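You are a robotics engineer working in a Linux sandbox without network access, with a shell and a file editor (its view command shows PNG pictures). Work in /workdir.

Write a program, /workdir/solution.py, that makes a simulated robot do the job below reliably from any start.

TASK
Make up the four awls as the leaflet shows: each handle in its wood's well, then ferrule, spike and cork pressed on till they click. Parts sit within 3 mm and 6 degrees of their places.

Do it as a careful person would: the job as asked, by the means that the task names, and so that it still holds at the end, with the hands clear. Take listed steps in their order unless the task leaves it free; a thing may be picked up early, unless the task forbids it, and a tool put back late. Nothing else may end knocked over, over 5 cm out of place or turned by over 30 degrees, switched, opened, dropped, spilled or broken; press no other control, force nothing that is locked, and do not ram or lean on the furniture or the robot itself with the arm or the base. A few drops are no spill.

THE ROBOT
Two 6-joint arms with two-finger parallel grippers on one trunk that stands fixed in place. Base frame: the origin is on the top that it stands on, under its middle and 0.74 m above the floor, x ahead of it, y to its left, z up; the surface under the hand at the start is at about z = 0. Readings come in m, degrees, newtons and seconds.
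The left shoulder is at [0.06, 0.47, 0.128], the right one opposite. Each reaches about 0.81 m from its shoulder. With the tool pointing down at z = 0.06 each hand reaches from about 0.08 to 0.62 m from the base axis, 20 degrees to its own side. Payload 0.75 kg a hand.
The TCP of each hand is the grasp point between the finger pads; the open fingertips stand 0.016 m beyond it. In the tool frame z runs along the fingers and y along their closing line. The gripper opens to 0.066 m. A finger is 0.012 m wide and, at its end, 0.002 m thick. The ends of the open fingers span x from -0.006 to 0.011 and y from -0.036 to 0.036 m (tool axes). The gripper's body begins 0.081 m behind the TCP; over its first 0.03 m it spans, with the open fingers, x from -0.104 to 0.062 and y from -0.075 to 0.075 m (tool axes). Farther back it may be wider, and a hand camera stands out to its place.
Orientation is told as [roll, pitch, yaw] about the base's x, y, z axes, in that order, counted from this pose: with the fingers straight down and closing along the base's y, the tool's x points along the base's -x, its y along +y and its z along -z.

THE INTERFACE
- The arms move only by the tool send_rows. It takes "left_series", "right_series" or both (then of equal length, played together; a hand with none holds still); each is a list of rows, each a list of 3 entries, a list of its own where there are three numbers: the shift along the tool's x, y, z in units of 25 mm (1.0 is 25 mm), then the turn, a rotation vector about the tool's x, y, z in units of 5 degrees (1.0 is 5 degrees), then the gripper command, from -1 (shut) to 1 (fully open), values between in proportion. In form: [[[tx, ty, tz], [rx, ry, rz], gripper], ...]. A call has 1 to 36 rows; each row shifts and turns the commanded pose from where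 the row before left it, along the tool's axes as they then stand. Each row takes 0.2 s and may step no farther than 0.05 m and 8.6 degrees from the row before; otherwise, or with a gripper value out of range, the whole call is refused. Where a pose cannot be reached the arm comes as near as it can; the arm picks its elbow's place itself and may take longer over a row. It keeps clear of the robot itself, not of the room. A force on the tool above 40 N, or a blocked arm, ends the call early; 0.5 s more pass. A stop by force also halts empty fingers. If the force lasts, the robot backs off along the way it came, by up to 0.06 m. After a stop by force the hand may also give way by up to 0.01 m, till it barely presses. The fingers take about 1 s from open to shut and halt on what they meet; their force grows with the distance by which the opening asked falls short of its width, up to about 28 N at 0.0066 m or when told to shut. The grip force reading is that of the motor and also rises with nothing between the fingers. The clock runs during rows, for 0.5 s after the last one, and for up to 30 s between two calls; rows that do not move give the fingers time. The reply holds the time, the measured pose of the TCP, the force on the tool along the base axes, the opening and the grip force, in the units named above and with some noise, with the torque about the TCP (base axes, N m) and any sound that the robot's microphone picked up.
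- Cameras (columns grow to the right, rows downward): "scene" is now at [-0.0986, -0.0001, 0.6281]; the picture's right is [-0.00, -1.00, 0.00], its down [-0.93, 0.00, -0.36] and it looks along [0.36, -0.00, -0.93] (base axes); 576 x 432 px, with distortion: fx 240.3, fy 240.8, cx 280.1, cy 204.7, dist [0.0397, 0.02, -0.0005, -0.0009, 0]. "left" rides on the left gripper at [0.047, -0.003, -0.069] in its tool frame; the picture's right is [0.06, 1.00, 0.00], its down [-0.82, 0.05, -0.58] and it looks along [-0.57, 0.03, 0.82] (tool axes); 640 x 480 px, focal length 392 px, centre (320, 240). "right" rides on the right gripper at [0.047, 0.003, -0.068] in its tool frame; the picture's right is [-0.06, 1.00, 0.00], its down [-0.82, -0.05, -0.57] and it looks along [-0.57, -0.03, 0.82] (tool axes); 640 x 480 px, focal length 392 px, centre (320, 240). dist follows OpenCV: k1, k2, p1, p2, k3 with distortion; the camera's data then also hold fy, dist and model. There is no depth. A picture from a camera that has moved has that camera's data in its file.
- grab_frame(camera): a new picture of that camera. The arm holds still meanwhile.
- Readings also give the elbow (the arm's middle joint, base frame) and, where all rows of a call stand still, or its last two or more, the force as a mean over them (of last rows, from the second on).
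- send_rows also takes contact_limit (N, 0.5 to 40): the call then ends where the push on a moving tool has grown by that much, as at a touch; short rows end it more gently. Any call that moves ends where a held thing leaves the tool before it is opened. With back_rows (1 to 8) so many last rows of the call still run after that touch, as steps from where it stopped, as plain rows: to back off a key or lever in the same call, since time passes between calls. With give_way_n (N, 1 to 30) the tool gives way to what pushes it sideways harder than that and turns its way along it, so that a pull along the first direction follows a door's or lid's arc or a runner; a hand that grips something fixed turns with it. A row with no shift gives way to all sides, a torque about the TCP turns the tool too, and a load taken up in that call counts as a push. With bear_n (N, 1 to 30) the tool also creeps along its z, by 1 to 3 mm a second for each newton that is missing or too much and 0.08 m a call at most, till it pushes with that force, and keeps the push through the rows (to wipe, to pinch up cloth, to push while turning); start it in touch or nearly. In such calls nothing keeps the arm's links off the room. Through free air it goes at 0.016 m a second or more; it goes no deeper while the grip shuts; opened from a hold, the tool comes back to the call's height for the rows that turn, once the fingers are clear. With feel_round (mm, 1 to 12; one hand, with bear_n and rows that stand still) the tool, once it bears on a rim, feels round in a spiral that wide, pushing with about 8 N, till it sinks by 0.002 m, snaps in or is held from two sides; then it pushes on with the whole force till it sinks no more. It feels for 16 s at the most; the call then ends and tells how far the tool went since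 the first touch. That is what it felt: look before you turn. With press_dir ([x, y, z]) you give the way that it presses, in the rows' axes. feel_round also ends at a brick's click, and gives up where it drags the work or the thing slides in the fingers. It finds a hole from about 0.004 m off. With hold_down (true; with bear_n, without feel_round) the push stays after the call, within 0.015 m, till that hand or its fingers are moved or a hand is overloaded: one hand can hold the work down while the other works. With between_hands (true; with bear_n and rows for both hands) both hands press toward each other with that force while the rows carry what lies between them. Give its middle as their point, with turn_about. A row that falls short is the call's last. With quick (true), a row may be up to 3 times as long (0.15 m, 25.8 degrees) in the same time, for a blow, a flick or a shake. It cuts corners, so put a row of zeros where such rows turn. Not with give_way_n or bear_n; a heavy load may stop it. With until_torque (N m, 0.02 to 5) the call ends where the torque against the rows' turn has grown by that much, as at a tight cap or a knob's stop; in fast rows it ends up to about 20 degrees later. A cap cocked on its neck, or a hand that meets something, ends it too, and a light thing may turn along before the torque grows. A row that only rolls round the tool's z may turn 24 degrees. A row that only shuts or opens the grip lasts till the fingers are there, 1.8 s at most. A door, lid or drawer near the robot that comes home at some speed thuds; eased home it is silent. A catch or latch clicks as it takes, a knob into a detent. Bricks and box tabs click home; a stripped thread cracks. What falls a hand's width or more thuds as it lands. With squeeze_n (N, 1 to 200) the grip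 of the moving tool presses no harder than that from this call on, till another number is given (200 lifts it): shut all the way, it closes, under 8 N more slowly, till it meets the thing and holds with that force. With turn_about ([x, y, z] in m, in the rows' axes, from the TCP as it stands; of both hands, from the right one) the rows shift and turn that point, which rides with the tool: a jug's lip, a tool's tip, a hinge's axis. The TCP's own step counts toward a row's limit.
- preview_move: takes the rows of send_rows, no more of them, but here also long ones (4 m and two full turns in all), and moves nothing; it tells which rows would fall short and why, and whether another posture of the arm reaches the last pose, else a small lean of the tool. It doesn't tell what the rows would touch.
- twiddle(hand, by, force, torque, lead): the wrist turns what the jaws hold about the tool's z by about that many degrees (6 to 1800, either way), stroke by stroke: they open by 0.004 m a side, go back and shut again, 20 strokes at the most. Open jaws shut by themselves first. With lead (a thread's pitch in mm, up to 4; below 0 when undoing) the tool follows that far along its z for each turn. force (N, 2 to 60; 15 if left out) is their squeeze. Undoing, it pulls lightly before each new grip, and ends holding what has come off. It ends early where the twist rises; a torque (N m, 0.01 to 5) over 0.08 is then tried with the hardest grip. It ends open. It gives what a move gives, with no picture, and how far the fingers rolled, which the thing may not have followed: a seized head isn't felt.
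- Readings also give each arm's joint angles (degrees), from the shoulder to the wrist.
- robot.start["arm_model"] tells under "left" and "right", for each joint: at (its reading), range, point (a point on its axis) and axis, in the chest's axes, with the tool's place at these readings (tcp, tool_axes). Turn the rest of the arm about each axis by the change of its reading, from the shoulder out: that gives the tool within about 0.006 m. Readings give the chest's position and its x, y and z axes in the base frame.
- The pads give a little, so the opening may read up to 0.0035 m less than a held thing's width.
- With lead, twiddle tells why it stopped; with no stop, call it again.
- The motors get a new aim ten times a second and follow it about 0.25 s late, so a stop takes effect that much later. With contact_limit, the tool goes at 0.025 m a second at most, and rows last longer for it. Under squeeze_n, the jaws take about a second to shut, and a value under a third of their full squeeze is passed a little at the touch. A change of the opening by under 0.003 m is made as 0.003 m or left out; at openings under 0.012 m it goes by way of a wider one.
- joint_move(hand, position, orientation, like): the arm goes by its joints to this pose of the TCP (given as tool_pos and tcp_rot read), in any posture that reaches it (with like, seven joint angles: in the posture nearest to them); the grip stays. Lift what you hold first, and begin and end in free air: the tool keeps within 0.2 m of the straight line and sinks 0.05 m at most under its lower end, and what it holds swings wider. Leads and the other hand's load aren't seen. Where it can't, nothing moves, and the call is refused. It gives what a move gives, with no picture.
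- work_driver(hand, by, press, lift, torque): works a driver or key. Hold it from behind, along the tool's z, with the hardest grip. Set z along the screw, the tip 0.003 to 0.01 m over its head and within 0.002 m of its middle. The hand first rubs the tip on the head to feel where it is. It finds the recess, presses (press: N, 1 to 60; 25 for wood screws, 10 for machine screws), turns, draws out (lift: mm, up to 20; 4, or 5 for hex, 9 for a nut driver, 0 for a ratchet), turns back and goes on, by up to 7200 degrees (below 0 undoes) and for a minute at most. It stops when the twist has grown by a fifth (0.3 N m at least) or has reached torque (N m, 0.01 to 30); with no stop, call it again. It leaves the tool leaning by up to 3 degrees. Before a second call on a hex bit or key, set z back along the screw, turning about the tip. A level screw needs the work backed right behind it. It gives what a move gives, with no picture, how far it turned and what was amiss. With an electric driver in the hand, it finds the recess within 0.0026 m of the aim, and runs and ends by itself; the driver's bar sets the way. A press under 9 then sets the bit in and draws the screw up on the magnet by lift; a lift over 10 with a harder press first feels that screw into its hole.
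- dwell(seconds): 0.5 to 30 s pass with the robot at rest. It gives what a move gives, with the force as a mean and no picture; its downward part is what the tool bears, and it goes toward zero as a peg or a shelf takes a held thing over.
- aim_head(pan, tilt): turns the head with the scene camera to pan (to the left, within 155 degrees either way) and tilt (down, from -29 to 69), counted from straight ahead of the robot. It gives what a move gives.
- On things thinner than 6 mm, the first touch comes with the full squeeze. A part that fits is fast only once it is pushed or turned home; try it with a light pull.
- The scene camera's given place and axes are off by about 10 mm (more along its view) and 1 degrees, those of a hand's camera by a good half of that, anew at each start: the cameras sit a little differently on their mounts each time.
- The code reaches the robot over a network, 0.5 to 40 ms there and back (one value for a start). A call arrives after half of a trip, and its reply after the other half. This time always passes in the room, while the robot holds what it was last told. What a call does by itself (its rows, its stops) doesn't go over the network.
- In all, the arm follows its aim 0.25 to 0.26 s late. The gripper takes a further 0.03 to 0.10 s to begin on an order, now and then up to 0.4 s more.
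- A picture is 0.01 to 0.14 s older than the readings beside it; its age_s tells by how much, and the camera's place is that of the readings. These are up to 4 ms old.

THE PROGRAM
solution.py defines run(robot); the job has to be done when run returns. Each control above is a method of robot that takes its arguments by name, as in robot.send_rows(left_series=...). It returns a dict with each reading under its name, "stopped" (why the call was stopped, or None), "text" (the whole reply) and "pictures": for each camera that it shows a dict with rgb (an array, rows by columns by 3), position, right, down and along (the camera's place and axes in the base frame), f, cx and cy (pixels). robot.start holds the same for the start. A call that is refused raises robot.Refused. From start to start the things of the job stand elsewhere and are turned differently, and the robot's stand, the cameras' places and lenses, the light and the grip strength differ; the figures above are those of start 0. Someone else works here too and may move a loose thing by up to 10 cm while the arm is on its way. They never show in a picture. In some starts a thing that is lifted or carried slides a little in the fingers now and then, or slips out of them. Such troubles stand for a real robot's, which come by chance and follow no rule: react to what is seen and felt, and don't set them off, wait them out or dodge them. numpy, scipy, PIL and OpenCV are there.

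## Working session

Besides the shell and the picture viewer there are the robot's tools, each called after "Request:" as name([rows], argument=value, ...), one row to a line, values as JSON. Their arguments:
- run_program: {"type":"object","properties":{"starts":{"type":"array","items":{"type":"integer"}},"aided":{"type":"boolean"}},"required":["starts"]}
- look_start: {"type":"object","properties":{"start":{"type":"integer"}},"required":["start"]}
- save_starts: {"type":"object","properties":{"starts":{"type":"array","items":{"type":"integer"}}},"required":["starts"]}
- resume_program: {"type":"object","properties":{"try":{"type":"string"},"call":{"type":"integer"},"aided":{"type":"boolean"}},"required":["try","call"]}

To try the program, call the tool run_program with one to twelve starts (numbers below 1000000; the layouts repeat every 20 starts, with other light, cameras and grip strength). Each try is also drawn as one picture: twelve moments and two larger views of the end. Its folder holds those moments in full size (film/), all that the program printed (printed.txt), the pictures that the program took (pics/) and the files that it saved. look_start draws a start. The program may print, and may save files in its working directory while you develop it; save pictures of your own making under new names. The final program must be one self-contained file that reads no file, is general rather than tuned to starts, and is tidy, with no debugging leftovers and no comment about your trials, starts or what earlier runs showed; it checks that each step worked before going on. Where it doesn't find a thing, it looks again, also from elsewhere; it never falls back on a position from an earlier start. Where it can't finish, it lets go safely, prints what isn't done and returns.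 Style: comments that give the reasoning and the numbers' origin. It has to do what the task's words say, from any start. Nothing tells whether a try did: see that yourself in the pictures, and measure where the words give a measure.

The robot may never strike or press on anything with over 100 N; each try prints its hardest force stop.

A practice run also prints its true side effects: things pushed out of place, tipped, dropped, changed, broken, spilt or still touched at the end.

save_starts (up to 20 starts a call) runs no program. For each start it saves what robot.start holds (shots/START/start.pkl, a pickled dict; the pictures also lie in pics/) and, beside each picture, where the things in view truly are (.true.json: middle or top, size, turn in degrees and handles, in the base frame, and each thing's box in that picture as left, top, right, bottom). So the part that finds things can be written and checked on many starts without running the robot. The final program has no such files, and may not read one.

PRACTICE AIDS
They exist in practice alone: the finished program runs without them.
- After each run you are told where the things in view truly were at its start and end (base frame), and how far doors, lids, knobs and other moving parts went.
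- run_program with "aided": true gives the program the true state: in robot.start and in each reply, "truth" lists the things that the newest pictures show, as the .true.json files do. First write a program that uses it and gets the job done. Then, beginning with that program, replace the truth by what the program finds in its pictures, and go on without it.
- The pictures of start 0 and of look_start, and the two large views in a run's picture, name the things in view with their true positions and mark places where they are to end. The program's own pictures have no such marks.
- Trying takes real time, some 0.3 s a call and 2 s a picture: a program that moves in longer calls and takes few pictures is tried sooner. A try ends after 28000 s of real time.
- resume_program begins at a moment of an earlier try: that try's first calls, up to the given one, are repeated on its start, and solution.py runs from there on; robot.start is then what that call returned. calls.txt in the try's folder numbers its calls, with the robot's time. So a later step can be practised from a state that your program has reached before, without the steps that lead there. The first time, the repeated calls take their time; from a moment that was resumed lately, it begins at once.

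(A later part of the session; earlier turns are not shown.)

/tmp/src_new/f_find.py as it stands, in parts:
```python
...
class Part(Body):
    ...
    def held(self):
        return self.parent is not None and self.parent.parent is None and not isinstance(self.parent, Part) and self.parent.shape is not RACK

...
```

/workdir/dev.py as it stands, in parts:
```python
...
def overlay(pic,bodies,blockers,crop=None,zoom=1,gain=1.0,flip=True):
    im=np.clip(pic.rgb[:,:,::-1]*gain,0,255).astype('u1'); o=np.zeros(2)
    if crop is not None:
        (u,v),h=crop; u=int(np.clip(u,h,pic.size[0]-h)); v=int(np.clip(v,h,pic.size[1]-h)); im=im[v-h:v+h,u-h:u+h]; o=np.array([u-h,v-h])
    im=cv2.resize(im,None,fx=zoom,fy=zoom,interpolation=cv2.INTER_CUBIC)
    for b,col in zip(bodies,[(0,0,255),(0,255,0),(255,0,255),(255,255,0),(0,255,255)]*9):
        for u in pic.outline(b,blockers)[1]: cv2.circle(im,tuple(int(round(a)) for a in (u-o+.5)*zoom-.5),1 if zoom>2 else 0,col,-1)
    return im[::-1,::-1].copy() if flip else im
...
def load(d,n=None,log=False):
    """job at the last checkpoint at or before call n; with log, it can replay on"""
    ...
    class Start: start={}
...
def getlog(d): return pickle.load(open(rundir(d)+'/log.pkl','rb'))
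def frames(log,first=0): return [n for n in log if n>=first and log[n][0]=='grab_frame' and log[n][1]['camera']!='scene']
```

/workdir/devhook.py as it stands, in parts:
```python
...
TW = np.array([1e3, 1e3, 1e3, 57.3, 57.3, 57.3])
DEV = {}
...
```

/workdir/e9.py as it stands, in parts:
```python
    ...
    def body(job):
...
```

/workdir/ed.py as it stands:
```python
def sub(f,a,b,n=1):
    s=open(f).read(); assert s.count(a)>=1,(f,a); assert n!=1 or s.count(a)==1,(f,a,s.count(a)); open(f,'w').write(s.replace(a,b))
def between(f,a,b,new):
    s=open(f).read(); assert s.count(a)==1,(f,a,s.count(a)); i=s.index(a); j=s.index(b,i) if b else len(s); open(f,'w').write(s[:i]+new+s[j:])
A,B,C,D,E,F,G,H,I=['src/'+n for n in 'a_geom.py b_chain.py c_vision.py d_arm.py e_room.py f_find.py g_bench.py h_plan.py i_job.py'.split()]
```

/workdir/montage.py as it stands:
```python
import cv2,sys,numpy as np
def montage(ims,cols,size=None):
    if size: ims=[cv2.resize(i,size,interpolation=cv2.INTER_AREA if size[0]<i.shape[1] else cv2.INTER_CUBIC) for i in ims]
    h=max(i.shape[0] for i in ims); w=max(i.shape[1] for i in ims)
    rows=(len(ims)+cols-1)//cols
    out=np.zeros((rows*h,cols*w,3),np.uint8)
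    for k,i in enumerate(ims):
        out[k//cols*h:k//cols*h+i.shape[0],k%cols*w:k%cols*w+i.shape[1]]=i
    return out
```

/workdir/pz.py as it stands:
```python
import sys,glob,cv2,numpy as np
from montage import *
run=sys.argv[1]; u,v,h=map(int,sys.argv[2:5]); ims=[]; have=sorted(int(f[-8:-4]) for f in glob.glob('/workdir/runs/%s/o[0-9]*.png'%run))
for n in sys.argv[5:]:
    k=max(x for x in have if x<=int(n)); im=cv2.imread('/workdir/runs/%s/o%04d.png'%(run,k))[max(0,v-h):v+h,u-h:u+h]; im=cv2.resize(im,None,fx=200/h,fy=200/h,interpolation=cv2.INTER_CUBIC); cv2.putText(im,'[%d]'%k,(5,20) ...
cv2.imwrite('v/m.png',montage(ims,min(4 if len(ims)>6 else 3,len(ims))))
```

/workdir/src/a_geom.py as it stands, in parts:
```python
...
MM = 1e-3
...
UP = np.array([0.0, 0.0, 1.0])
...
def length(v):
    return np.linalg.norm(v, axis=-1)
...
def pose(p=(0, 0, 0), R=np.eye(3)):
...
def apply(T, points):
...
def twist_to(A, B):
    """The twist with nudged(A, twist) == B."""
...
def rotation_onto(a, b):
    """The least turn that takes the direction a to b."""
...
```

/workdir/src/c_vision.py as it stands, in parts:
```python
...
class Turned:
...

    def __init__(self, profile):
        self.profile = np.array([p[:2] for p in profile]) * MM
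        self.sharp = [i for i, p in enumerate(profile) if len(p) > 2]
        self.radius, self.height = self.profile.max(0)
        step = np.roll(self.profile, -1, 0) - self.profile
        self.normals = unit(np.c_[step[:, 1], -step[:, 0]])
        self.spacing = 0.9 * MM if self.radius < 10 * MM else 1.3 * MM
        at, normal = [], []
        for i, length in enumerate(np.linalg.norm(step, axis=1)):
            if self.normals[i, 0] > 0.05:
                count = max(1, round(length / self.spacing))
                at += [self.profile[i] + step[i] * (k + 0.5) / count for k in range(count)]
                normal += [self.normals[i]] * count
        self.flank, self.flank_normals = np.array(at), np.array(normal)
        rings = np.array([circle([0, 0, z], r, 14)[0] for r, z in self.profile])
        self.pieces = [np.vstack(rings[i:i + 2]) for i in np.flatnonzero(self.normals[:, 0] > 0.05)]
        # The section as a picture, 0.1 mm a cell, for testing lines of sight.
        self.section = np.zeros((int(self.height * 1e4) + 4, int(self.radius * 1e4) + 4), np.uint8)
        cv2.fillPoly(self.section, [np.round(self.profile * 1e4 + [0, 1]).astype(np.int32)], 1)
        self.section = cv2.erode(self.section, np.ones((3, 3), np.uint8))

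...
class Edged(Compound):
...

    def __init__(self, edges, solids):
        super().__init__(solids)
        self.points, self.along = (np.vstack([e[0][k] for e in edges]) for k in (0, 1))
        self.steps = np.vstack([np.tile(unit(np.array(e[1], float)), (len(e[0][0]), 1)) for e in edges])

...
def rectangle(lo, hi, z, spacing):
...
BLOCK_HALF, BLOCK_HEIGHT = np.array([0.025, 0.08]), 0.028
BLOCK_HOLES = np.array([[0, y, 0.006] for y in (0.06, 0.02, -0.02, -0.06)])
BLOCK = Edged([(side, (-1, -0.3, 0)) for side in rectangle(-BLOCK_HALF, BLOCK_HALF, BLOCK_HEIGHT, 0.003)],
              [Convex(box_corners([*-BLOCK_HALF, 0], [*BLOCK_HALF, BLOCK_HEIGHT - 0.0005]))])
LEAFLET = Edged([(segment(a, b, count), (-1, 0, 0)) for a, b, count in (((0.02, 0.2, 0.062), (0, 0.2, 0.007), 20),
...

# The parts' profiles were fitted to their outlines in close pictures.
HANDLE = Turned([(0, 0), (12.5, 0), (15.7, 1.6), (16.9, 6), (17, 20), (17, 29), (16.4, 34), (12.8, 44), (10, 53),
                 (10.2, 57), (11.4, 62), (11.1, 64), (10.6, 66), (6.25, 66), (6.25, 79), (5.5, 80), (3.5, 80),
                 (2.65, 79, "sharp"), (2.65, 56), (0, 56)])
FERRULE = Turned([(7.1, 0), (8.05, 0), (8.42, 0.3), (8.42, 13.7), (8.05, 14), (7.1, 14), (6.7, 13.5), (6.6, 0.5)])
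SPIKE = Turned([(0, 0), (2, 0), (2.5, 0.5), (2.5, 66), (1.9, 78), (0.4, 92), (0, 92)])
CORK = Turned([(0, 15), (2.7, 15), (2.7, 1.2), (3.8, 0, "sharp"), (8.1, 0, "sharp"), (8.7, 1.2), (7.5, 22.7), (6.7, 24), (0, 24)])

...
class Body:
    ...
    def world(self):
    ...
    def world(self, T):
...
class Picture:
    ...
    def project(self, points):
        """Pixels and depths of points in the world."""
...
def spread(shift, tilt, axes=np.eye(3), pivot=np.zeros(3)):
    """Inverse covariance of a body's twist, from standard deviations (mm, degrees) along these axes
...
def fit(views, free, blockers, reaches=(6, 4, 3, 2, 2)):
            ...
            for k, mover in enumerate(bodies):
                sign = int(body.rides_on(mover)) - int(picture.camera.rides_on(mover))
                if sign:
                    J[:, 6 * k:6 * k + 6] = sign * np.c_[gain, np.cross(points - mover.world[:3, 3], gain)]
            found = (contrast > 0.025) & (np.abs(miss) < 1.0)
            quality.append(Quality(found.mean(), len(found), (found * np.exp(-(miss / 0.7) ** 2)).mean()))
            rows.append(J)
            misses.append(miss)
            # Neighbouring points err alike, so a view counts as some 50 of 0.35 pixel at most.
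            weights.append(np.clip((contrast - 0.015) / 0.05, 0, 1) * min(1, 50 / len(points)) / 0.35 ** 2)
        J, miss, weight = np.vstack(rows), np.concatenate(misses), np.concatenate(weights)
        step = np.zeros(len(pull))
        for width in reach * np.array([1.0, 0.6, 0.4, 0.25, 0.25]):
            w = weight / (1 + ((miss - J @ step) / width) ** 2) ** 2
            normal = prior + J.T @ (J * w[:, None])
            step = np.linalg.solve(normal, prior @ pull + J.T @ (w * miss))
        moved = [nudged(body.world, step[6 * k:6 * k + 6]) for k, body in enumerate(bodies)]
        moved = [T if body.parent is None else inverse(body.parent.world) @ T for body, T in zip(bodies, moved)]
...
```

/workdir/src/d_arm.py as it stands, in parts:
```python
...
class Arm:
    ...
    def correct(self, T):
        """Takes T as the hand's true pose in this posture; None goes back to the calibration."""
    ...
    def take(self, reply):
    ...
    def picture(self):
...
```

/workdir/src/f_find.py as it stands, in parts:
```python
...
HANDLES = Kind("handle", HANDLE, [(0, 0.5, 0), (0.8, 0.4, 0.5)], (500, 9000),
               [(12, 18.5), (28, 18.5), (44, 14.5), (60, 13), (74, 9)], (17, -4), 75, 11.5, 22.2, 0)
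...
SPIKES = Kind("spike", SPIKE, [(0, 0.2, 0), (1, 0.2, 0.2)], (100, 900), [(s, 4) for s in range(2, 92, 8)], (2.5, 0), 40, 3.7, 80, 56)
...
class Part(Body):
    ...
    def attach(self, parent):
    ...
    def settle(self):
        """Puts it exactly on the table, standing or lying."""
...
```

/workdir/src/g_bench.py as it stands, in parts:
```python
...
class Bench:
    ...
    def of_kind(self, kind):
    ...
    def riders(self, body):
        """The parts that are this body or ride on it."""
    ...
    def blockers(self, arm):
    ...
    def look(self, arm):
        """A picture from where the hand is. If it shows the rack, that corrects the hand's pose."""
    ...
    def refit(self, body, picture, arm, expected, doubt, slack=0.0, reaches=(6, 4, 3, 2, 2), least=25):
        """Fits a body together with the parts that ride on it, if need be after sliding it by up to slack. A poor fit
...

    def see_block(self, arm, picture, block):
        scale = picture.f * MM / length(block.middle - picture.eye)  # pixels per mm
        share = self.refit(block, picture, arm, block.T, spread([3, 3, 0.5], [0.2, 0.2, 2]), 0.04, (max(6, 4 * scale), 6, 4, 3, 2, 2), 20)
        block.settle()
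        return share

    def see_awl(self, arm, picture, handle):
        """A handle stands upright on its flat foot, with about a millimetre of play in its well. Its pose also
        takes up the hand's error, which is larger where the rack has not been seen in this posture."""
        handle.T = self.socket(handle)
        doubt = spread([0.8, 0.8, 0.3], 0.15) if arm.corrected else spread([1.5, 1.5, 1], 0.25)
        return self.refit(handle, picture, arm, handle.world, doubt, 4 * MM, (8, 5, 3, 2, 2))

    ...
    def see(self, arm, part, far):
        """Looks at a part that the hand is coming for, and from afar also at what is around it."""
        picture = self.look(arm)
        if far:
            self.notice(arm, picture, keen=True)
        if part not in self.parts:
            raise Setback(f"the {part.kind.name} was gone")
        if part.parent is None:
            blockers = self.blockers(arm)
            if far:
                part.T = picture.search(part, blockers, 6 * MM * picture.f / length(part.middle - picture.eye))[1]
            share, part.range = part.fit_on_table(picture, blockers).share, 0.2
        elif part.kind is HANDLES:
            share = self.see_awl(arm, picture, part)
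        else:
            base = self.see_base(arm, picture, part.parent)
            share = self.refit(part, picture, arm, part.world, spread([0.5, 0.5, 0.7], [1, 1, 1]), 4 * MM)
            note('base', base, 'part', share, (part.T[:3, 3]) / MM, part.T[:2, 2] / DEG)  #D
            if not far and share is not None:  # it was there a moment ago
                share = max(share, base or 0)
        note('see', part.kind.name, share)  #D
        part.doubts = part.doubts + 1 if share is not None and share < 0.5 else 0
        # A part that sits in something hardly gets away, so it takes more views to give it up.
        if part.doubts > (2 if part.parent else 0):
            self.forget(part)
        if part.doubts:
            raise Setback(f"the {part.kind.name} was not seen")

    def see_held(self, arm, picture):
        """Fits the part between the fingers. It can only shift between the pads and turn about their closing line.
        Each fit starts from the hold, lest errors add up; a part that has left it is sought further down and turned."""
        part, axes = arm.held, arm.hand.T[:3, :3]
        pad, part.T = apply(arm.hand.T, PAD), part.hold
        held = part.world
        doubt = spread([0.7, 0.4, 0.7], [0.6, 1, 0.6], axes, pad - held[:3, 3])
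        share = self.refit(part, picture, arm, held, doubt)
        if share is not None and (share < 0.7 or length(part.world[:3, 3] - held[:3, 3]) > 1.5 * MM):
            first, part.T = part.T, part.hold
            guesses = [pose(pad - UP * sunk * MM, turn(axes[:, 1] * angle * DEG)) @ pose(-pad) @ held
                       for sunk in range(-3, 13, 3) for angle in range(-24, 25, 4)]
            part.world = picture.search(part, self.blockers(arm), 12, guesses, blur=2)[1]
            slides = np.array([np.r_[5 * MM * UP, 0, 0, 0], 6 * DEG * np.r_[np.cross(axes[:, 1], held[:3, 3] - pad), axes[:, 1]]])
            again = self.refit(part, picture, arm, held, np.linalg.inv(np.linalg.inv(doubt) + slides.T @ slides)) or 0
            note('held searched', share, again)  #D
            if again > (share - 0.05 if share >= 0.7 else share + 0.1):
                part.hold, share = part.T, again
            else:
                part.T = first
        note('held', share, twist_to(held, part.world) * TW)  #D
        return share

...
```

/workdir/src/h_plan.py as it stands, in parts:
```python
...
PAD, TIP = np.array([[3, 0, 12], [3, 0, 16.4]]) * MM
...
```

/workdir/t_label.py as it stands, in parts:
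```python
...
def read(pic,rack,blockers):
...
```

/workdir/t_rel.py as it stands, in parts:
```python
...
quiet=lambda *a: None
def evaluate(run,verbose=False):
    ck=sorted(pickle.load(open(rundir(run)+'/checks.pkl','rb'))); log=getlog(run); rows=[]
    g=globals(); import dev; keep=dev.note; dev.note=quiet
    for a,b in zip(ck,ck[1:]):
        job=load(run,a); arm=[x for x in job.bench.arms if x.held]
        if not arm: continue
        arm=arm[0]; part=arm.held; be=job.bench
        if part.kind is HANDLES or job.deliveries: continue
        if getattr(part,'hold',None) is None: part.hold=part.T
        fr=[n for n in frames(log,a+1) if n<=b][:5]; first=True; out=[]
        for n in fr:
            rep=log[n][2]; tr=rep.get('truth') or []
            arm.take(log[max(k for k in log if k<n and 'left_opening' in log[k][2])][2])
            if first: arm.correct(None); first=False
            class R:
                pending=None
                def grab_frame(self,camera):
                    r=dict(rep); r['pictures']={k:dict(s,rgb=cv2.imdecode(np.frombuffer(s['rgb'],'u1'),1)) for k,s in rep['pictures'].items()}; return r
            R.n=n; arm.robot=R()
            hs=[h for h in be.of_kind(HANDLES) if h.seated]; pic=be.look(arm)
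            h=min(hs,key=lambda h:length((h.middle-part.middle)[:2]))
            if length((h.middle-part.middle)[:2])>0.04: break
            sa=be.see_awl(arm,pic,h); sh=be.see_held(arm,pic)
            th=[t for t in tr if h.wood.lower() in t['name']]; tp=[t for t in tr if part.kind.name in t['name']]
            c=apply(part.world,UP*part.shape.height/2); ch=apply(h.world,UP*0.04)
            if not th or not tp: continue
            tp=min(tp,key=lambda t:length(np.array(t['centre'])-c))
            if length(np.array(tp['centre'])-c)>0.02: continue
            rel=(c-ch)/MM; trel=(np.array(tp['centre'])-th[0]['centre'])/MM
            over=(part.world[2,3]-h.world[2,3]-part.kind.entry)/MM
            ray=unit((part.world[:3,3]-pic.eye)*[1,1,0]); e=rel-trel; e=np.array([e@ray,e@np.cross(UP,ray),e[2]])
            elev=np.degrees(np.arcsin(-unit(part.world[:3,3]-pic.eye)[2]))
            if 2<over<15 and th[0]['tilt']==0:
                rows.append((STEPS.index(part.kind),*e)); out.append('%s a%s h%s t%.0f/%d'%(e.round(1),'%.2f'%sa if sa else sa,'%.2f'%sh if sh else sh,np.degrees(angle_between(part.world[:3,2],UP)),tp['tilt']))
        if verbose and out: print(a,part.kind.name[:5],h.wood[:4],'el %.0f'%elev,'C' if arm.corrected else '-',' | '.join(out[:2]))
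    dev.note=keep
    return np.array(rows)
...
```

```bash
cd /workdir && python - <<'E'
s=open('t_rel.py').read()
s=s.replace("""out.append('%s a%s""","""mv=twist_to(arm.hand.T@hold0,part.world)*TW; out.append('zp %.1f zh %.1f mv %.1f %.1f %.1f '%(c[2]/MM-tp['centre'][2]/MM,ch[2]/MM-th[0]['centre'][2]/MM,mv[:3]@ray,mv[2],length(mv[3:]))+'%s a%s""").replace("        fr=[n for","        hold0=part.hold\n        fr=[n for").replace("out[:2]","out[:1]")
open('t_rel.py','w').write(s)
E
python t_rel.py v 033_start0 033_start1 | grep -v cork; python pz.py 033_start0 335 290 70 171 173 175 177 179 181
```

```text
135 ferru PURP el 66 C zp -0.0 zh -0.1 mv -0.2 0.3 0.4 [-0.5  0.6  0.1] a0.96 h0.91 t0/1
173 ferru PADA el 67 C zp -2.5 zh -0.0 mv 0.2 -0.4 0.5 [-0.3 -0.2 -2.5] a0.95 h0.75 t1/4
213 ferru BOXW el 66 C zp -1.9 zh 0.2 mv 0.2 -0.3 0.7 [ 0.7 -0.6 -2.0] a0.89 h0.76 t1/4
252 ferru BLAC el 76 C zp -1.6 zh 0.2 mv 0.0 0.0 0.4 [ 0.3  0.0 -1.8] a0.93 h0.77 t1/5
289 spike BLAC el 42 - zp -0.8 zh 0.0 mv -0.1 -0.2 0.3 [ 2.0  0.4 -0.9] a0.50 h0.97 t1/2
326 spike BOXW el 55 C zp -0.6 zh 0.0 mv -0.0 0.1 0.6 [-0.3 -0.1 -0.6] a0.88 h0.93 t1/1
363 spike PADA el 66 C zp -1.7 zh -0.1 mv -0.1 -0.1 0.2 [ 0.9 -0.1 -1.6] a0.86 h0.90 t0/0
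398 spike PURP el 71 C zp -2.9 zh -0.1 mv 0.1 -0.8 0.2 [ 0.2  0.2 -2.8] a0.95 h0.95 t0/1
143 ferru BOXW el 66 C zp 0.0 zh 0.2 mv -0.0 -0.0 0.2 [ 0.1  0.0 -0.1] a0.86 h0.92 t0/1
194 ferru PADA el 67 C zp 0.3 zh -0.2 mv -0.3 0.3 0.5 [ 0.0 -0.3  0.5] a0.97 h0.87 t1/1
257 ferru PURP el 58 - zp 0.2 zh -0.5 mv -0.1 -0.0 1.0 [0.1 0.0 0.7] a0.93 h0.90 t0/1
290 ferru BLAC el 76 C zp 0.6 zh 0.1 mv -0.2 0.5 0.7 [-0.1  0.6  0.5] a0.88 h0.86 t0/1
327 spike BLAC el 31 - zp -0.9 zh -1.4 mv 0.2 -0.3 0.3 [0.8 0.2 0.5] a0.82 h0.82 t1/0
476 spike BLAC el 68 C zp -1.2 zh 0.1 mv 1.2 -0.2 0.6 [-0.1 -0.5 -1.3] a0.91 h0.93 t0/0
507 spike BOXW el 44 - zp -2.0 zh -0.3 mv -0.1 -0.5 0.3 [ 2.1  0.1 -1.7] a0.94 h0.87 t0/1
543 spike PADA el 52 C zp -1.9 zh -0.2 mv -0.1 -0.1 0.6 [ 1.1 -0.3 -1.7] a0.76 h0.94 t0/1
580 spike PURP el 62 C zp -1.6 zh 0.2 mv -0.2 -0.1 0.2 [ 1.2  0.6 -1.7] a0.88 h0.92 t0/0
ferrule 12 mean [ 0.14  0.06 -0.74] sd [0.35 0.33 1.19] max [0.70 0.65 2.50]
spike 15 mean [ 1.06  0.06 -1.20] sd [0.72 0.27 0.79] max [2.13 0.55 2.79]
```

View /workdir/v/m.png

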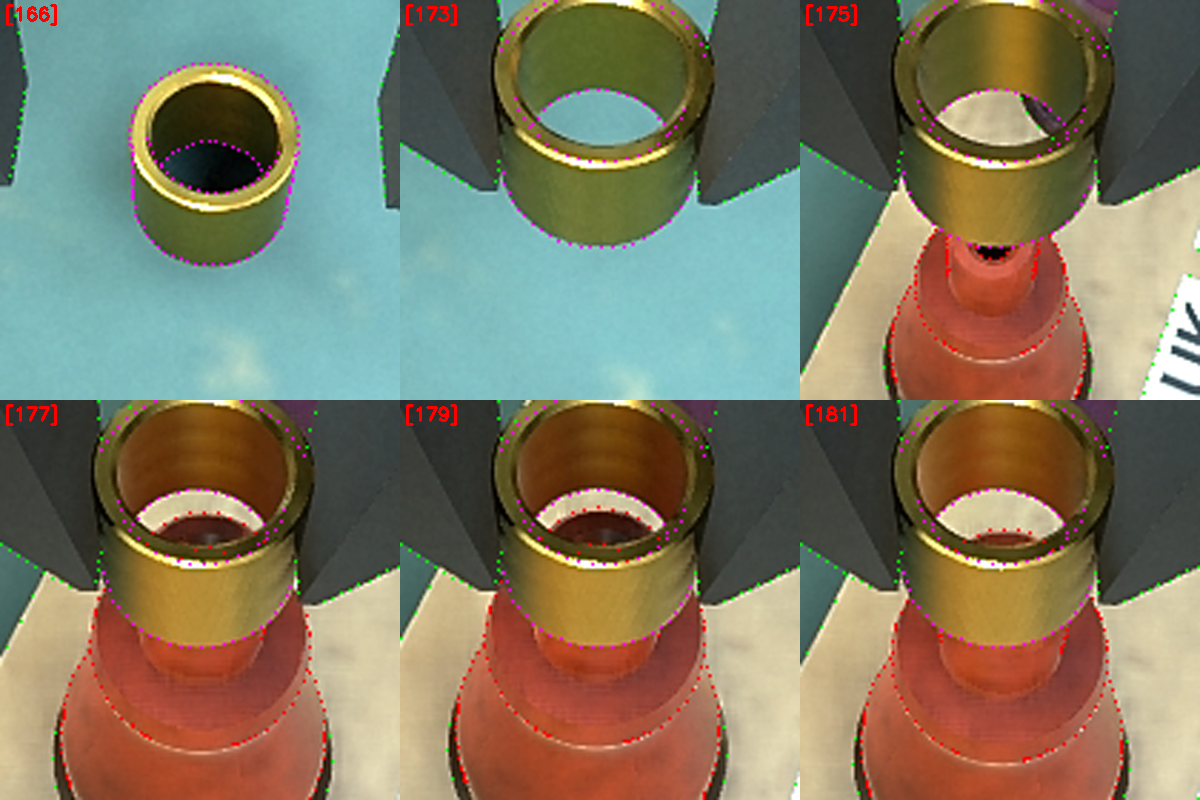

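```bash
cd /workdir && for r in 033_start0 033_start1; do grep -A4 -E "\] grip (ferr|spike|cork)" runs/$r/printed.txt | grep -E "grip|held [0-9]" | tr '\n' ' ' | sed 's/\[[0-9]*\] grip/\n&/g' | grep held | cut -c1-110; done
```

```text
[132] grip ferrule 15.80 [135] held 0.98 [-0.4 -0.4 -0.3 -0.7  0.1 -0.0] 
[170] grip ferrule 15.80 [173] held 0.75 [ 0.5 -1.5 -2.0 -3.1 -1.1 -0.0] 
[210] grip ferrule 15.50 [213] held 0.79 [ 0.5 -1.5 -1.6 -2.8 -1.4 -0.0] 
[249] grip ferrule 15.80 [252] held 0.84 [-0.4  1.3 -1.5  4.1  1.4  0.0] 
[286] grip spike 3.70 [289] held 0.93 [-0.0 -1.0 -0.5 -1.1 -0.0  0.0] 
[323] grip spike 3.70 [326] held 0.96 [ 0.5  0.0  0.8 -0.7  0.3 -0.0] 
[360] grip spike 3.70 [363] held 0.97 [ 0.0 -0.5 -0.2 -0.9  0.1 -0.0] 
[395] grip spike 3.70 [398] held 0.93 [-0.0 -0.5 -0.6 -0.6 -0.1 -0.0] 
[430] grip cork 14.90 [433] held 0.90 [-0.9 -0.0 -1.0  0.1  1.2 -0.0] 
[473] grip cork 14.90 [476] held 0.85 [ 0.3  0.2  0.5 -0.0  0.8  0.2] 
[508] grip cork 14.90 [511] held 0.95 [ 1.7 -1.5 -0.7 -0.3 -0.3 -0.1] 
[543] grip cork 14.90 [546] held 0.66 [-1.2  0.5  2.9 -0.9 -3.4  0.4] 
[560] grip cork 14.90 [563] held 0.92 [ 0.1 -0.4 -0.5 -0.2 -0.1  0.3] 
[140] grip ferrule 15.60 [143] held 0.93 [-0.1  0.3 -0.2  0.6 -0.2 -0.0] 
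[191] grip ferrule 15.60 [194] held 0.91 [-0.1  0.3 -0.4  0.5 -0.2 -0.0] 
[254] grip ferrule 15.90 [257] held 0.91 [-0.5  0.2  0.4  0.2 -0.2 -0.0] 
[287] grip ferrule 15.60 [290] held 0.93 [ 0.0  0.0 -0.2  0.6 -0.3 -0.0] 
[324] grip spike 3.40 [327] held 0.88 [ 1.7  0.2  0.1  0.1 -1.3  0.0] 
[473] grip spike 3.40 [476] held 0.90 [ 0.2  0.1  0.5 -0.1 -0.3 -0.0] 
[504] grip spike 3.40 [507] held 0.88 [-0.3 -0.7 -1.2 -0.5  0.2 -0.0] 
[540] grip spike 3.60 [543] held 0.95 [ 0.1  0.0  0.2 -0.4  0.1 -0.0] 
[577] grip spike 3.40 [580] held 0.89 [-0.4 -0.6  0.3 -0.8  0.7 -0.0] 
[608] grip cork 14.60 [611] held 1.00 [ 0.5 -0.1 -0.6 -0.4 -0.7 -0.6] 
[651] grip cork 14.60 [654] held 0.94 [-0.3 -1.7  0.4 -0.8  0.1 -0.4] 
[691] grip cork 15.30 [694] held 0.76 [ 0.1  1.3  1.3  2.8 -1.1  1.2] 
[730] grip cork 14.60 [733] held 0.94 [ 0.4  0.3  0.5  0.2  1.4 -1.1] 
[790] grip cork 15.30 [793] held 0.99 [ 0.3  0.6  2.0  0.3 -0.9 -0.0] 
[807] grip cork 14.80 [810] held 0.94 [ 0.1 -1.0  0.8 -1.2  0.8  1.2] 
```

```bash
cd /workdir && python - <<'E'
from ed import *
sub(G,"        share = self.refit(part, picture, arm, held, doubt)\n","        share = self.refit(part, picture, arm, held, doubt, 2.5 * MM, (4, 3, 2, 2))\n")
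between(G,"    def see_block(","    def see_awl(",'''    def see_block(self, arm, picture, block):
        """The block stands on the table, so any height that the fit gives it is the hand's error in this posture."""
        block.settle()
        scale = picture.f * MM / length(block.middle - picture.eye)  # pixels per mm
        return self.refit(block, picture, arm, block.T, spread([3, 3, 1], [0.2, 0.2, 2]), 0.04, (max(6, 4 * scale), 6, 4, 3, 2, 2), 20)

''')
sub(G,"spread([0.5, 0.5, 0.7], [1, 1, 1]), 4 * MM)","spread([0.4, 0.4, 0.3], 0.7), 4 * MM)")
sub(C,"min(1, 50 / len(points)) / 0.35 ** 2)","min(1, body.shape.trust / len(points)) / 0.35 ** 2)")
sub(C,"# Neighbouring points err alike, so a view counts as some 50 of 0.35 pixel at most.","# Neighbouring points err alike, so a view counts as a limited number of 0.35 pixel each.")
sub(C,"""    def __init__(self, profile):
        self.profile = np.array([p[:2] for p in profile]) * MM
""","""    def __init__(self, profile, trust):
        self.profile, self.trust = np.array([p[:2] for p in profile]) * MM, trust
""")
sub(C,"""    def __init__(self, edges, solids):
        super().__init__(solids)
""","""    trust = 50

    def __init__(self, edges, solids):
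        super().__init__(solids)
""")
sub(C,"""(2.65, 56), (0, 56)])""","""(2.65, 56), (0, 56)], 30)""")
sub(C,"(6.7, 13.5), (6.6, 0.5)])","(6.7, 13.5), (6.6, 0.5)], 15)")
sub(C,"(0.4, 92), (0, 92)])","(0.4, 92), (0, 92)], 6)")
sub(C,"(6.7, 24), (0, 24)])","(6.7, 24), (0, 24)], 15)")
sub(C,"# The parts' profiles were fitted to their outlines in close pictures.","# The parts' profiles were fitted to their outlines in close pictures. Gloss shifts the edges of metal, so those count less.")
s=open('t_rel.py').read()
s=s.replace("""    for a,b in zip(ck,ck[1:]):
        job=load(run,a); arm=[x for x in job.bench.arms if x.held]
        if not arm: continue
""","""    for a0,a,b in zip(ck,ck[1:],ck[2:]):
        job=load(run,a); arm=[x for x in job.bench.arms if x.held]
        if not arm or arm[0].held.kind is HANDLES or job.deliveries: continue
        old=arm[0]; job=load(run,a0); be=job.bench; arm=be.arms[old.side=='right']; kind=old.held.kind
        fr=[n for n in frames(log,a0+1) if n<=a][-3:]; grip=max(k for k in log if k<fr[-1] and log[k][0]=='send_rows')-2
        arm.take(log[grip][2]); arm.correct(None); cands=[p for p in be.of_kind(kind) if not p.seated]
        if not cands: continue
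        part=min(cands,key=lambda p:length(apply(p.world,UP*kind.station)-apply(arm.hand.T,PAD)))
        try:
            for n,far in zip(fr,(True,False)): feed(arm,log,n); be.see(arm,part,far)
        except Setback: print(a,'lost'); continue
        arm.take(log[grip][2]); part.attach(arm.hand)
        axis, pad = part.T[:3, 2], apply(part.T, UP * kind.station)
        part.T = part.hold = pose(pad * [1, 0, 1], rotation_onto(axis, axis * [1, 0, 1])) @ pose(-pad) @ part.T; arm.held=part; hold0=part.hold
        feed(arm,log,fr[-1]); be.see_held(arm,be.look(arm)); arm=[arm]
""").replace("        hold0=part.hold\n        fr=","        fr=")
i=s.index("            arm.take(log[max(k"); j=s.index("            hs=[h for")
s=s[:i]+"            feed(arm,log,n)\n            if first: arm.correct(None); first=False\n"+s[j:]
s=s.replace("def evaluate(","""def feed(arm,log,n):
    rep=log[n][2]; arm.take(log[max(k for k in log if k<n and 'left_opening' in log[k][2])][2])
    class R:
        pending=None
        def grab_frame(self,camera):
            r=dict(rep); r['pictures']={k:dict(s,rgb=cv2.imdecode(np.frombuffer(s['rgb'],'u1'),1)) for k,s in rep['pictures'].items()}; return r
    R.n=n; arm.robot=R()
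def evaluate(""")
open('t_rel.py','w').write(s)
E
time python t_rel.py v 033_start0 033_start1
```

```text
654 cork BLAC el 15 - zp 0.4 zh 0.1 mv -0.7 -1.9 2.6 [-0.9  0.1  0.3] a0.95 h0.89 t1/2/workdir/t_rel.py:60: RuntimeWarning: Mean of empty slice.
  e=rows[rows[:,0]==k,1:]; print(STEPS[k].name,len(e),'mean',e.mean(0),'sd',e.std(0),'max',np.abs(e).max(0))
numpy/_core/_methods.py:136: RuntimeWarning: invalid value encountered in divide
  ret = um.true_divide(
numpy/_core/_methods.py:222: RuntimeWarning: Degrees of freedom <= 0 for slice
  ret = _var(a, axis=axis, dtype=dtype, out=out, ddof=ddof,
numpy/_core/_methods.py:180: RuntimeWarning: invalid value encountered in divide
  arrmean = um.true_divide(arrmean, div, out=arrmean,
numpy/_core/_methods.py:211: RuntimeWarning: invalid value encountered in divide
  ret = um.true_divide(
Traceback (most recent call last):
  File "/workdir/t_rel.py", line 60, in <module>
    e=rows[rows[:,0]==k,1:]; print(STEPS[k].name,len(e),'mean',e.mean(0),'sd',e.std(0),'max',np.abs(e).max(0))
                                                                                             ~~~~~~~~~~~~~^^^
ValueError: zero-size array to reduction operation maximum which has no identity

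real	0m27.414s
user	0m25.780s
sys	0m0.671s
```

```bash
cd /workdir && sed -i '/if part.kind is HANDLES or job.deliveries: continue/d' t_rel.py && time python t_rel.py v 033_start0 033_start1
```

```text
135 ferru PURP el 66 C zp -0.0 zh -0.1 mv -0.7 -0.0 0.5 [-0.5  0.4  0.1] a0.96 h0.94 t1/1
173 ferru PADA el 67 C zp 0.1 zh 0.0 mv 0.5 0.2 0.2 [-1.0 -0.2  0.1] a0.98 h0.95 t4/4
213 ferru BOXW el 66 C zp 0.4 zh 0.1 mv 0.6 0.2 0.8 [ 0.3 -0.5  0.3] a0.85 h0.98 t5/4
252 ferru BLAC el 76 C zp 0.7 zh 0.2 mv 0.8 0.7 0.2 [0.3 0.0 0.5] a0.94 h0.94 t5/5
289 spike BLAC el 42 - zp -0.4 zh 0.0 mv -0.3 -0.2 0.5 [ 2.3  0.4 -0.4] a0.53 h0.93 t2/2
326 spike BOXW el 55 C zp -0.3 zh 0.0 mv -0.1 -0.2 0.1 [ 0.0 -0.1 -0.3] a0.90 h0.91 t0/1
363 spike PADA el 66 C zp -2.2 zh -0.0 mv -0.5 -0.1 0.4 [ 1.5 -0.1 -2.1] a0.87 h0.88 t0/0
398 spike PURP el 71 C zp -2.8 zh 0.0 mv -0.5 -0.3 0.4 [ 1.0  0.2 -2.8] a0.95 h0.87 t1/1
433 cork PADA el 73 C zp 0.8 zh 0.0 mv 0.9 0.8 0.6 [-1.6 -0.2  0.8] a0.79 h0.72 t3/3
476 cork BLAC el 14 - zp -0.1 zh -1.0 mv -0.5 0.3 0.7 [ 1.0 -0.4  0.9] a0.96 h0.90 t0/2
511 cork PURP el 71 C zp 0.9 zh 0.0 mv 0.2 3.2 0.4 [-1.7 -0.0  0.9] a0.69 h0.97 t0/1
563 cork BOXW el 15 - zp -0.1 zh 0.0 mv 0.4 0.4 0.7 [-0.2 -0.0 -0.2] a0.12 h0.84 t1/1
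143 ferru BOXW el 66 C zp 0.0 zh 0.2 mv -0.3 -0.2 0.6 [ 0.2  0.1 -0.2] a0.84 h0.90 t1/1
194 ferru PADA el 67 C zp 0.3 zh -0.1 mv -0.5 -0.2 0.6 [ 0.1 -0.3  0.4] a0.96 h0.91 t1/1
257 ferru PURP el 58 - zp 0.1 zh -0.4 mv -0.7 0.3 0.6 [0.2 0.0 0.5] a0.93 h0.89 t0/1
290 ferru BLAC el 76 C zp 0.5 zh 0.1 mv -0.2 0.2 0.9 [-0.0  0.7  0.4] a0.87 h0.86 t1/1
327 spike BLAC el 31 - zp 0.1 zh 0.1 mv 0.2 0.2 0.1 [-0.3  0.6  0.0] a0.31 h0.71 t0/0
476 spike BLAC el 68 C zp -1.2 zh 0.0 mv 1.0 0.2 0.6 [-0.1 -0.5 -1.3] a0.92 h0.93 t0/0
507 spike BOXW el 44 - zp -0.8 zh -0.4 mv -0.6 -0.4 0.5 [ 1.2  0.0 -0.5] a0.93 h0.81 t1/1
543 spike PADA el 52 C zp -0.9 zh -0.0 mv -0.7 -0.5 0.6 [ 2.0 -0.3 -0.9] a0.76 h0.91 t1/1
580 spike PURP el 62 C zp -1.8 zh 0.0 mv -0.7 -0.2 0.5 [ 1.6  0.5 -1.9] a0.86 h0.92 t0/0
611 cork PADA el 79 C zp 0.6 zh 0.1 mv 0.6 0.5 0.7 [0.3 1.1 0.5] a0.90 h0.88 t1/0
654 cork BLAC el 15 - zp 0.4 zh 0.1 mv -0.7 -1.9 2.6 [-0.9  0.1  0.3] a0.95 h0.89 t1/2
694 cork PURP el 70 C zp 0.4 zh 0.2 mv 6.0 1.0 18.5 [2.9 1.4 0.2] a0.68 h0.67 t21/3
733 cork BOXW el 67 C zp 0.8 zh 0.0 mv -0.4 0.4 1.3 [-1.5 -0.1  0.7] a0.68 h0.94 t1/1
810 cork BOXW el 66 C zp 1.5 zh 0.1 mv -0.8 -0.5 1.2 [-0.5 -0.9  1.4] a0.61 h0.87 t1/1
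ferrule 12 mean [-0.01  0.06  0.22] sd [0.47 0.30 0.24] max [1.02 0.66 0.58]
spike 15 mean [ 0.97  0.12 -1.09] sd [0.76 0.36 0.84] max [2.32 0.64 2.84]
cork 16 mean [-0.68 -0.04  0.56] sd [1.20 0.66 0.57] max [2.86 1.38 1.75]
real	0m55.556s
user	0m53.913s
sys	0m0.611s
```

```bash
cd /workdir && cat > t_x.py <<'E'
from t_rel import *
import dev
run='033_start0'; log=getlog(run)
print([t for t in log[394 if log[394][0]=='grab_frame' else frames(log,388)[0]][2]['truth'] if 'spike' in t['name']])
ims=[]
for a0,a in ((353,363),(388,398)):
    job=load(run,a0); be=job.bench; arm=be.arms[1]; kind=SPIKES
    fr=[n for n in frames(log,a0+1) if n<=a][-3:]; grip=fr[-1]-3
    arm.take(log[grip][2]); arm.correct(None)
    part=min([p for p in be.of_kind(kind) if not p.seated],key=lambda p:length(apply(p.world,UP*kind.station)-apply(arm.hand.T,PAD)))
    for n,far in zip(fr,(True,False)):
        feed(arm,log,n); be.see(arm,part,far); print(n,arm.corrected,'block',be.block.T[:3,3]/MM,'spike',part.world[:3,3]/MM,[(t['centre'],t['foot_top_z']) for t in log[n][2]['truth'] if 'steel' in t['name'] and t['centre'][2]<0.1])
        ims.append(overlay(dev.DEV['pic'],[part,be.block,arm.hand],be.blockers(arm)))
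    for k in range(fr[1]+1,fr[2]): print(k,log[k][2]['right_tool_pos'],log[k][2]['right_opening'])
    arm.take(log[grip][2]); part.attach(arm.hand); print(part.T[:3,3]/MM, part.T[:3,2]); part.hold=part.T; arm.held=part
    feed(arm,log,fr[-1]); pic=be.look(arm); ims.append(overlay(pic,[part,be.block,arm.hand],be.blockers(arm))); print(part.world[:3,3]/MM,[(t['centre'],t['foot_top_z']) for t in log[fr[-1]][2]['truth'] if 'steel' in t['name']])
cv2.imwrite('v/m.png',montage(ims,3))
E
python t_x.py | cut -c1-330
```

```text
[{'name': 'steel spike', 'centre': [0.393, -0.152, 0.052], 'size': [0.005, 0.005, 0.092], 'yaw': 87.0, 'tilt': 0, 'foot_top_z': [0.006, 0.098]}, {'name': 'steel spike', 'centre': [0.318, 0.008, 0.112], 'size': [0.005, 0.005, 0.092], 'yaw': 78.0, 'tilt': 0, 'foot_top_z': [0.066, 0.158]}, {'name': 'steel spike', 'centre': [0.318, 
[353] look right False [0.00 0.00 0.00 0.00 0.00 0.00]
[353] base 0.93 part 0.97 [ 0.10 19.96  5.99] [-0.12 -0.06]
[353] see spike 0.97
356 False block [ 389.62 -212.40   -0.76] spike [ 390.86 -192.48    5.24] [([0.394, -0.153, 0.052], [0.006, 0.098]), ([0.392, -0.193, 0.052], [0.006, 0.098])]
[353] look right False [0.00 0.00 0.00 0.00 0.00 0.00]
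[353] base 0.95 part 0.97 [ 0.14 19.93  5.96] [-0.22 -0.18]
[353] see spike 0.97
358 False block [ 389.49 -212.36   -1.14] spike [ 390.78 -192.48    4.84] [([0.394, -0.153, 0.052], [0.006, 0.098]), ([0.392, -0.193, 0.052], [0.006, 0.098])]
359 [0.3908, -0.1894, 0.0572] 0.0177
360 [0.391, -0.1891, 0.058] 0.0037
361 [0.3911, -0.1898, 0.0867] 0.0037
362 [0.3886, -0.207, 0.1326] 0.0037
[ 5.10 -0.50 53.39] [-0.08 -0.00 -1.00]
[353] look right False [0.00 0.00 0.00 0.00 0.00 0.00]
[ 387.63 -208.52   79.64] [([0.393, -0.152, 0.052], [0.006, 0.098]), ([0.388, -0.21, 0.127], [0.081, 0.173]), ([0.318, 0.072, 0.112], [0.066, 0.158]), ([0.318, 0.136, 0.112], [0.066, 0.158])]
[388] look right True [-0.42  0.55  0.01 -0.05  0.04 -0.00]
[388]   slid spike 0.89 0.89
[388] base 0.92 part 0.89 [ 0.03 59.99  6.00] [-0.03  0.04]
[388] see spike 0.89
390 True block [ 388.55 -211.05   -1.20] spike [ 391.74 -151.14    4.76] [([0.393, -0.152, 0.052], [0.006, 0.098])]
[388] look right False [ 0.00 -0.00  0.00  0.00 -0.00 -0.00]
[388] base 0.94 part 0.99 [ 0.01 59.95  5.97] [-0.18 -0.15]
[388] see spike 0.99
392 True block [ 388.63 -211.12   -1.39] spike [ 391.79 -151.25    4.53] [([0.393, -0.152, 0.052], [0.006, 0.098])]
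393 [0.3936, -0.1459, 0.0579] 0.0177
394 [0.3943, -0.1463, 0.0575] 0.0177
395 [0.3945, -0.1461, 0.0577] 0.0037
396 [0.3953, -0.1451, 0.0874] 0.0037
397 [0.3879, -0.1567, 0.1322] 0.0037
[ 3.11 -0.14 53.73] [-0.00  0.00 -1.00]
[388] look right True [-0.15  0.11 -0.18 -0.06  0.01 -0.02]
[ 384.63 -160.08   78.88] [([0.385, -0.163, 0.127], [0.081, 0.173]), ([0.318, 0.008, 0.112], [0.066, 0.158]), ([0.318, 0.072, 0.112], [0.066, 0.158]), ([0.318, 0.136, 0.112], [0.066, 0.158])]
```

View /workdir/v/m.png

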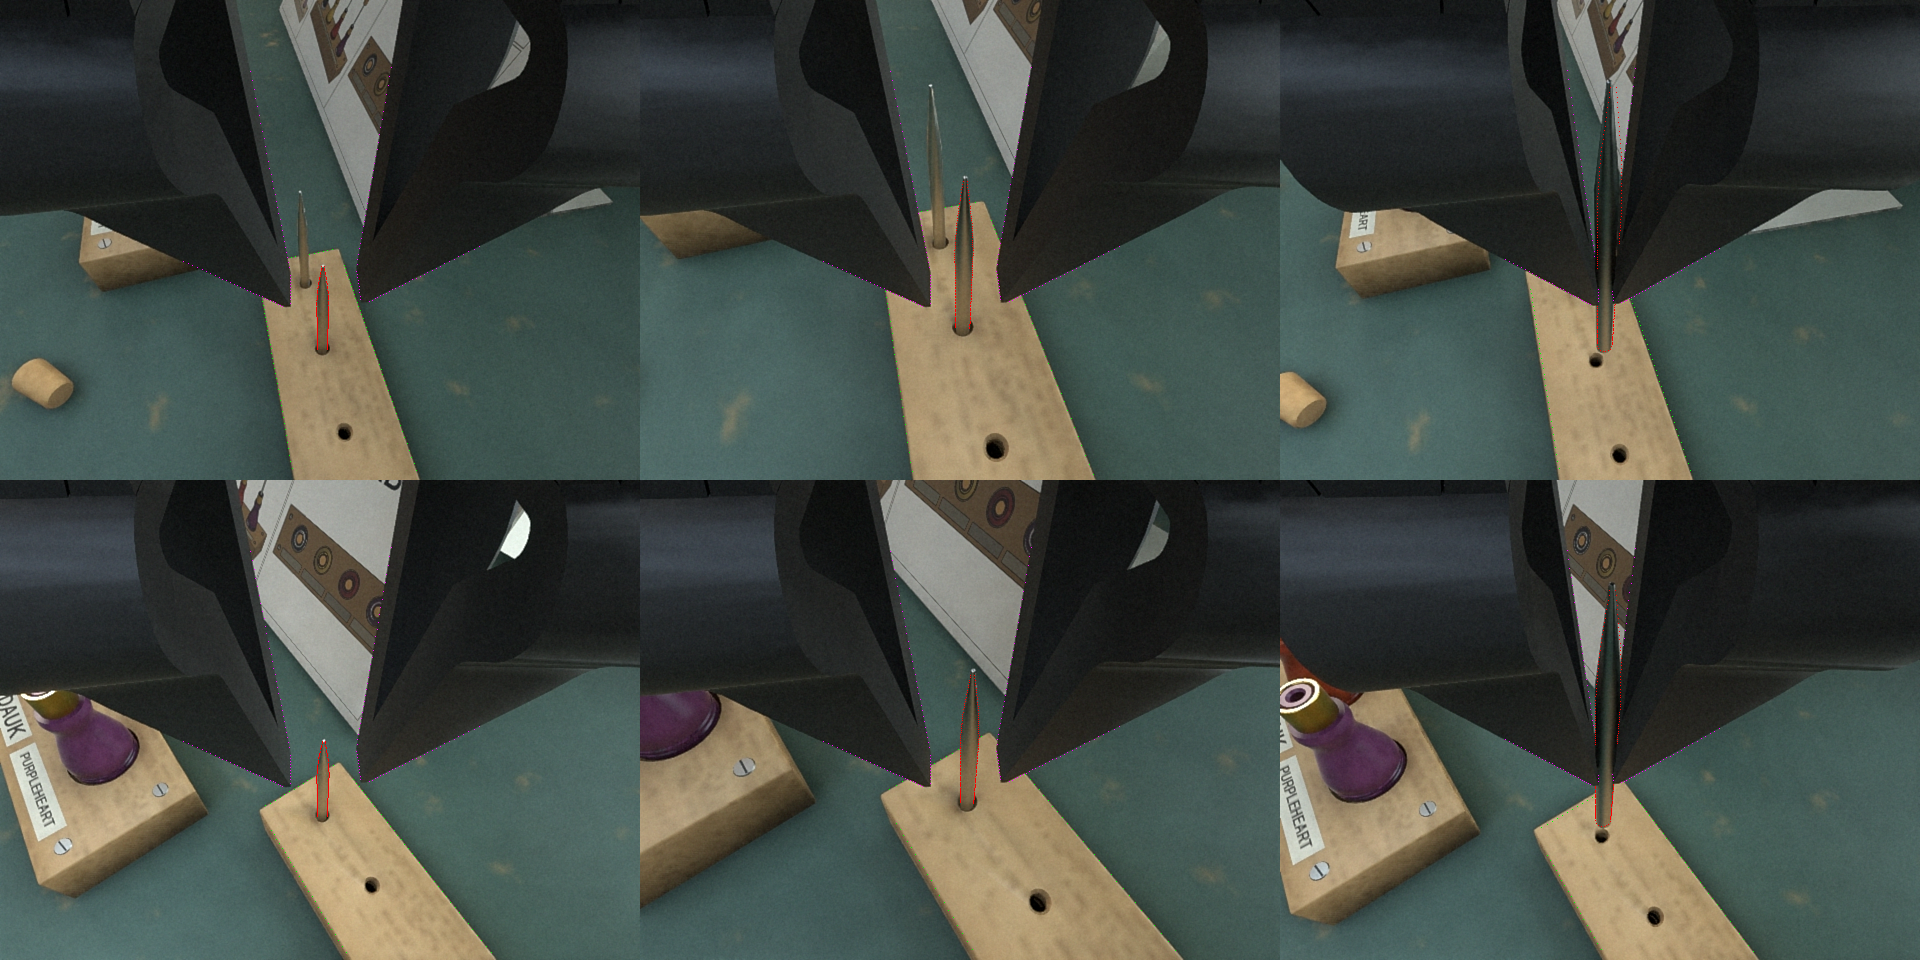

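```bash
cd /workdir && python - <<'E'
from ed import *
sub(C,"rectangle(-BLOCK_HALF, BLOCK_HALF, BLOCK_HEIGHT, 0.003)","rectangle(-BLOCK_HALF, BLOCK_HALF, BLOCK_HEIGHT - 0.0012, 0.003)")
sub(C,"[*BLOCK_HALF, BLOCK_HEIGHT - 0.0005]","[*BLOCK_HALF, BLOCK_HEIGHT - 0.0016]")
s=open('t_rel.py').read()
s=s.replace("def evaluate(run,verbose=False):","IMS=[]\ndef evaluate(run,verbose=False,only=None):").replace("        job=load(run,a); arm=[x","        if only and a not in only: continue\n        job=load(run,a); arm=[x")
s=s.replace("        feed(arm,log,fr[-1]); be.see_held(arm,be.look(arm)); arm=[arm]","""        feed(arm,log,fr[-1]); pic=be.look(arm)
        if only: IMS.append(overlay(pic,[part],be.blockers(arm),(pic.project(part.middle)[0],70),3,1.3))
        be.see_held(arm,pic)
        if only: IMS.append(overlay(pic,[part],be.blockers(arm),(pic.project(part.middle)[0],70),3,1.3))
        arm=[arm]""")
s=s.replace("            th=[t for","            if only and n==fr[1]: IMS.append(overlay(pic,[part]+be.riders(h),be.blockers(arm),(pic.project(part.middle)[0]+[0,40],105),2,1.3))\n            th=[t for").replace("dev.note=quiet","dev.note=keep if only else quiet")
open('t_rel.py','w').write(s)
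E
cat > t_x.py <<'E'
from t_rel import *
evaluate('033_start0',True,[433,511]); evaluate('033_start1',True,[694,733])
cv2.imwrite('v/m.png',montage(IMS,3))
E
python t_x.py | grep -v look | cut -c1-130
```

```text
[422] see cork 1.00
[422] see cork 0.97
[422] held 0.83 [ 0.11 -0.17 -0.97 -0.04 -0.41  0.21]
[422]   slid handle 0.73 0.76
[422] held 0.83 [-0.03  0.94  0.88  0.21 -0.58 -0.02]
[422] held 0.72 [-0.03  0.94  0.76  0.46 -0.43 -0.02]
[422]   slid handle 0.66 0.81
[422] held 0.84 [-0.03  0.94  0.93  0.33 -0.51 -0.03]
[422]   slid handle 0.66 0.76
[422] held 0.87 [-0.06  0.96  0.79  0.07 -0.44 -0.02]
[422]   slid handle 0.67 0.78
[422] held searched 0.68 0.55
[422] held 0.68 [-0.12  1.03  0.05  0.16  0.11  0.00]
433 cork PADA el 73 C zp 0.8 zh 0.0 mv 0.9 0.8 0.6 [-1.60 -0.20  0.80] a0.79 h0.72 t3/3
[499] see cork 0.96
[499] see cork 0.92
[499] held 0.87 [ 0.82 -0.65 -0.68  0.35  0.37  0.22]
[499]   slid handle 0.67 0.73
[499] held searched 1.00 0.98
[499] held 0.98 [-0.12  0.24  3.07  0.11  0.22  0.00]
[499] held 0.97 [ 0.01 -0.01  0.09  0.12  0.09  0.00]
[499] held 0.97 [ 0.02 -0.02  0.08  0.09  0.10 -0.00]
511 cork PURP el 71 C zp 0.9 zh 0.0 mv 0.2 3.2 0.4 [-1.70 -0.00  0.90] a0.69 h0.97 t0/1
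[684] see cork 0.96
[684] see cork 1.00
[684] held searched 0.66 0.87
[684] held 0.87 [ -0.81  -0.57  -5.85 -17.28   5.98   3.19]
[684]   slid handle 0.68 0.67
[684]   slid cork 0.67 0.82
[684] held 0.82 [ 0.22  0.07  0.11  0.08 -0.24 -0.12]
[684]   slid handle 0.68 0.66
[684] held searched 0.67 0.57
[684] held 0.67 [-0.17  0.18 -0.35 -0.03 -0.02  0.00]
[684]   slid handle 0.64 0.59
[684] held searched 0.67 0.59
[684] held 0.67 [-0.01  0.14  0.09 -0.01  0.03 -0.00]
694 cork PURP el 70 C zp 0.4 zh 0.2 mv 6.0 1.0 18.5 [2.90 1.40 0.20] a0.68 h0.67 t21/3
[721] see cork 0.99
[721] see cork 1.00
[721] held 0.94 [ 0.47  0.21  0.50  0.17  1.20 -0.94]
[721]   slid handle 0.73 0.73
[721] held 0.91 [-0.49  0.02  0.28  0.19  1.48 -0.01]
[721]   slid handle 0.68 0.55
[721] held 0.94 [-0.51  0.03  0.43  0.38  1.22 -0.00]
[721]   slid handle 0.65 0.66
[721] held 0.86 [-0.49  0.02  0.32  0.24  1.36 -0.01]
[721]   slid handle 0.69 0.63
[721] held 0.94 [-0.52  0.01  0.37  0.24  1.43 -0.01]
[721]   slid handle 0.73 0.62
[721] held 0.84 [-0.47  0.01  0.30  0.19  1.34 -0.03]
733 cork BOXW el 67 C zp 0.8 zh 0.0 mv -0.4 0.4 1.3 [-1.50 -0.10  0.70] a0.68 h0.94 t1/1
```

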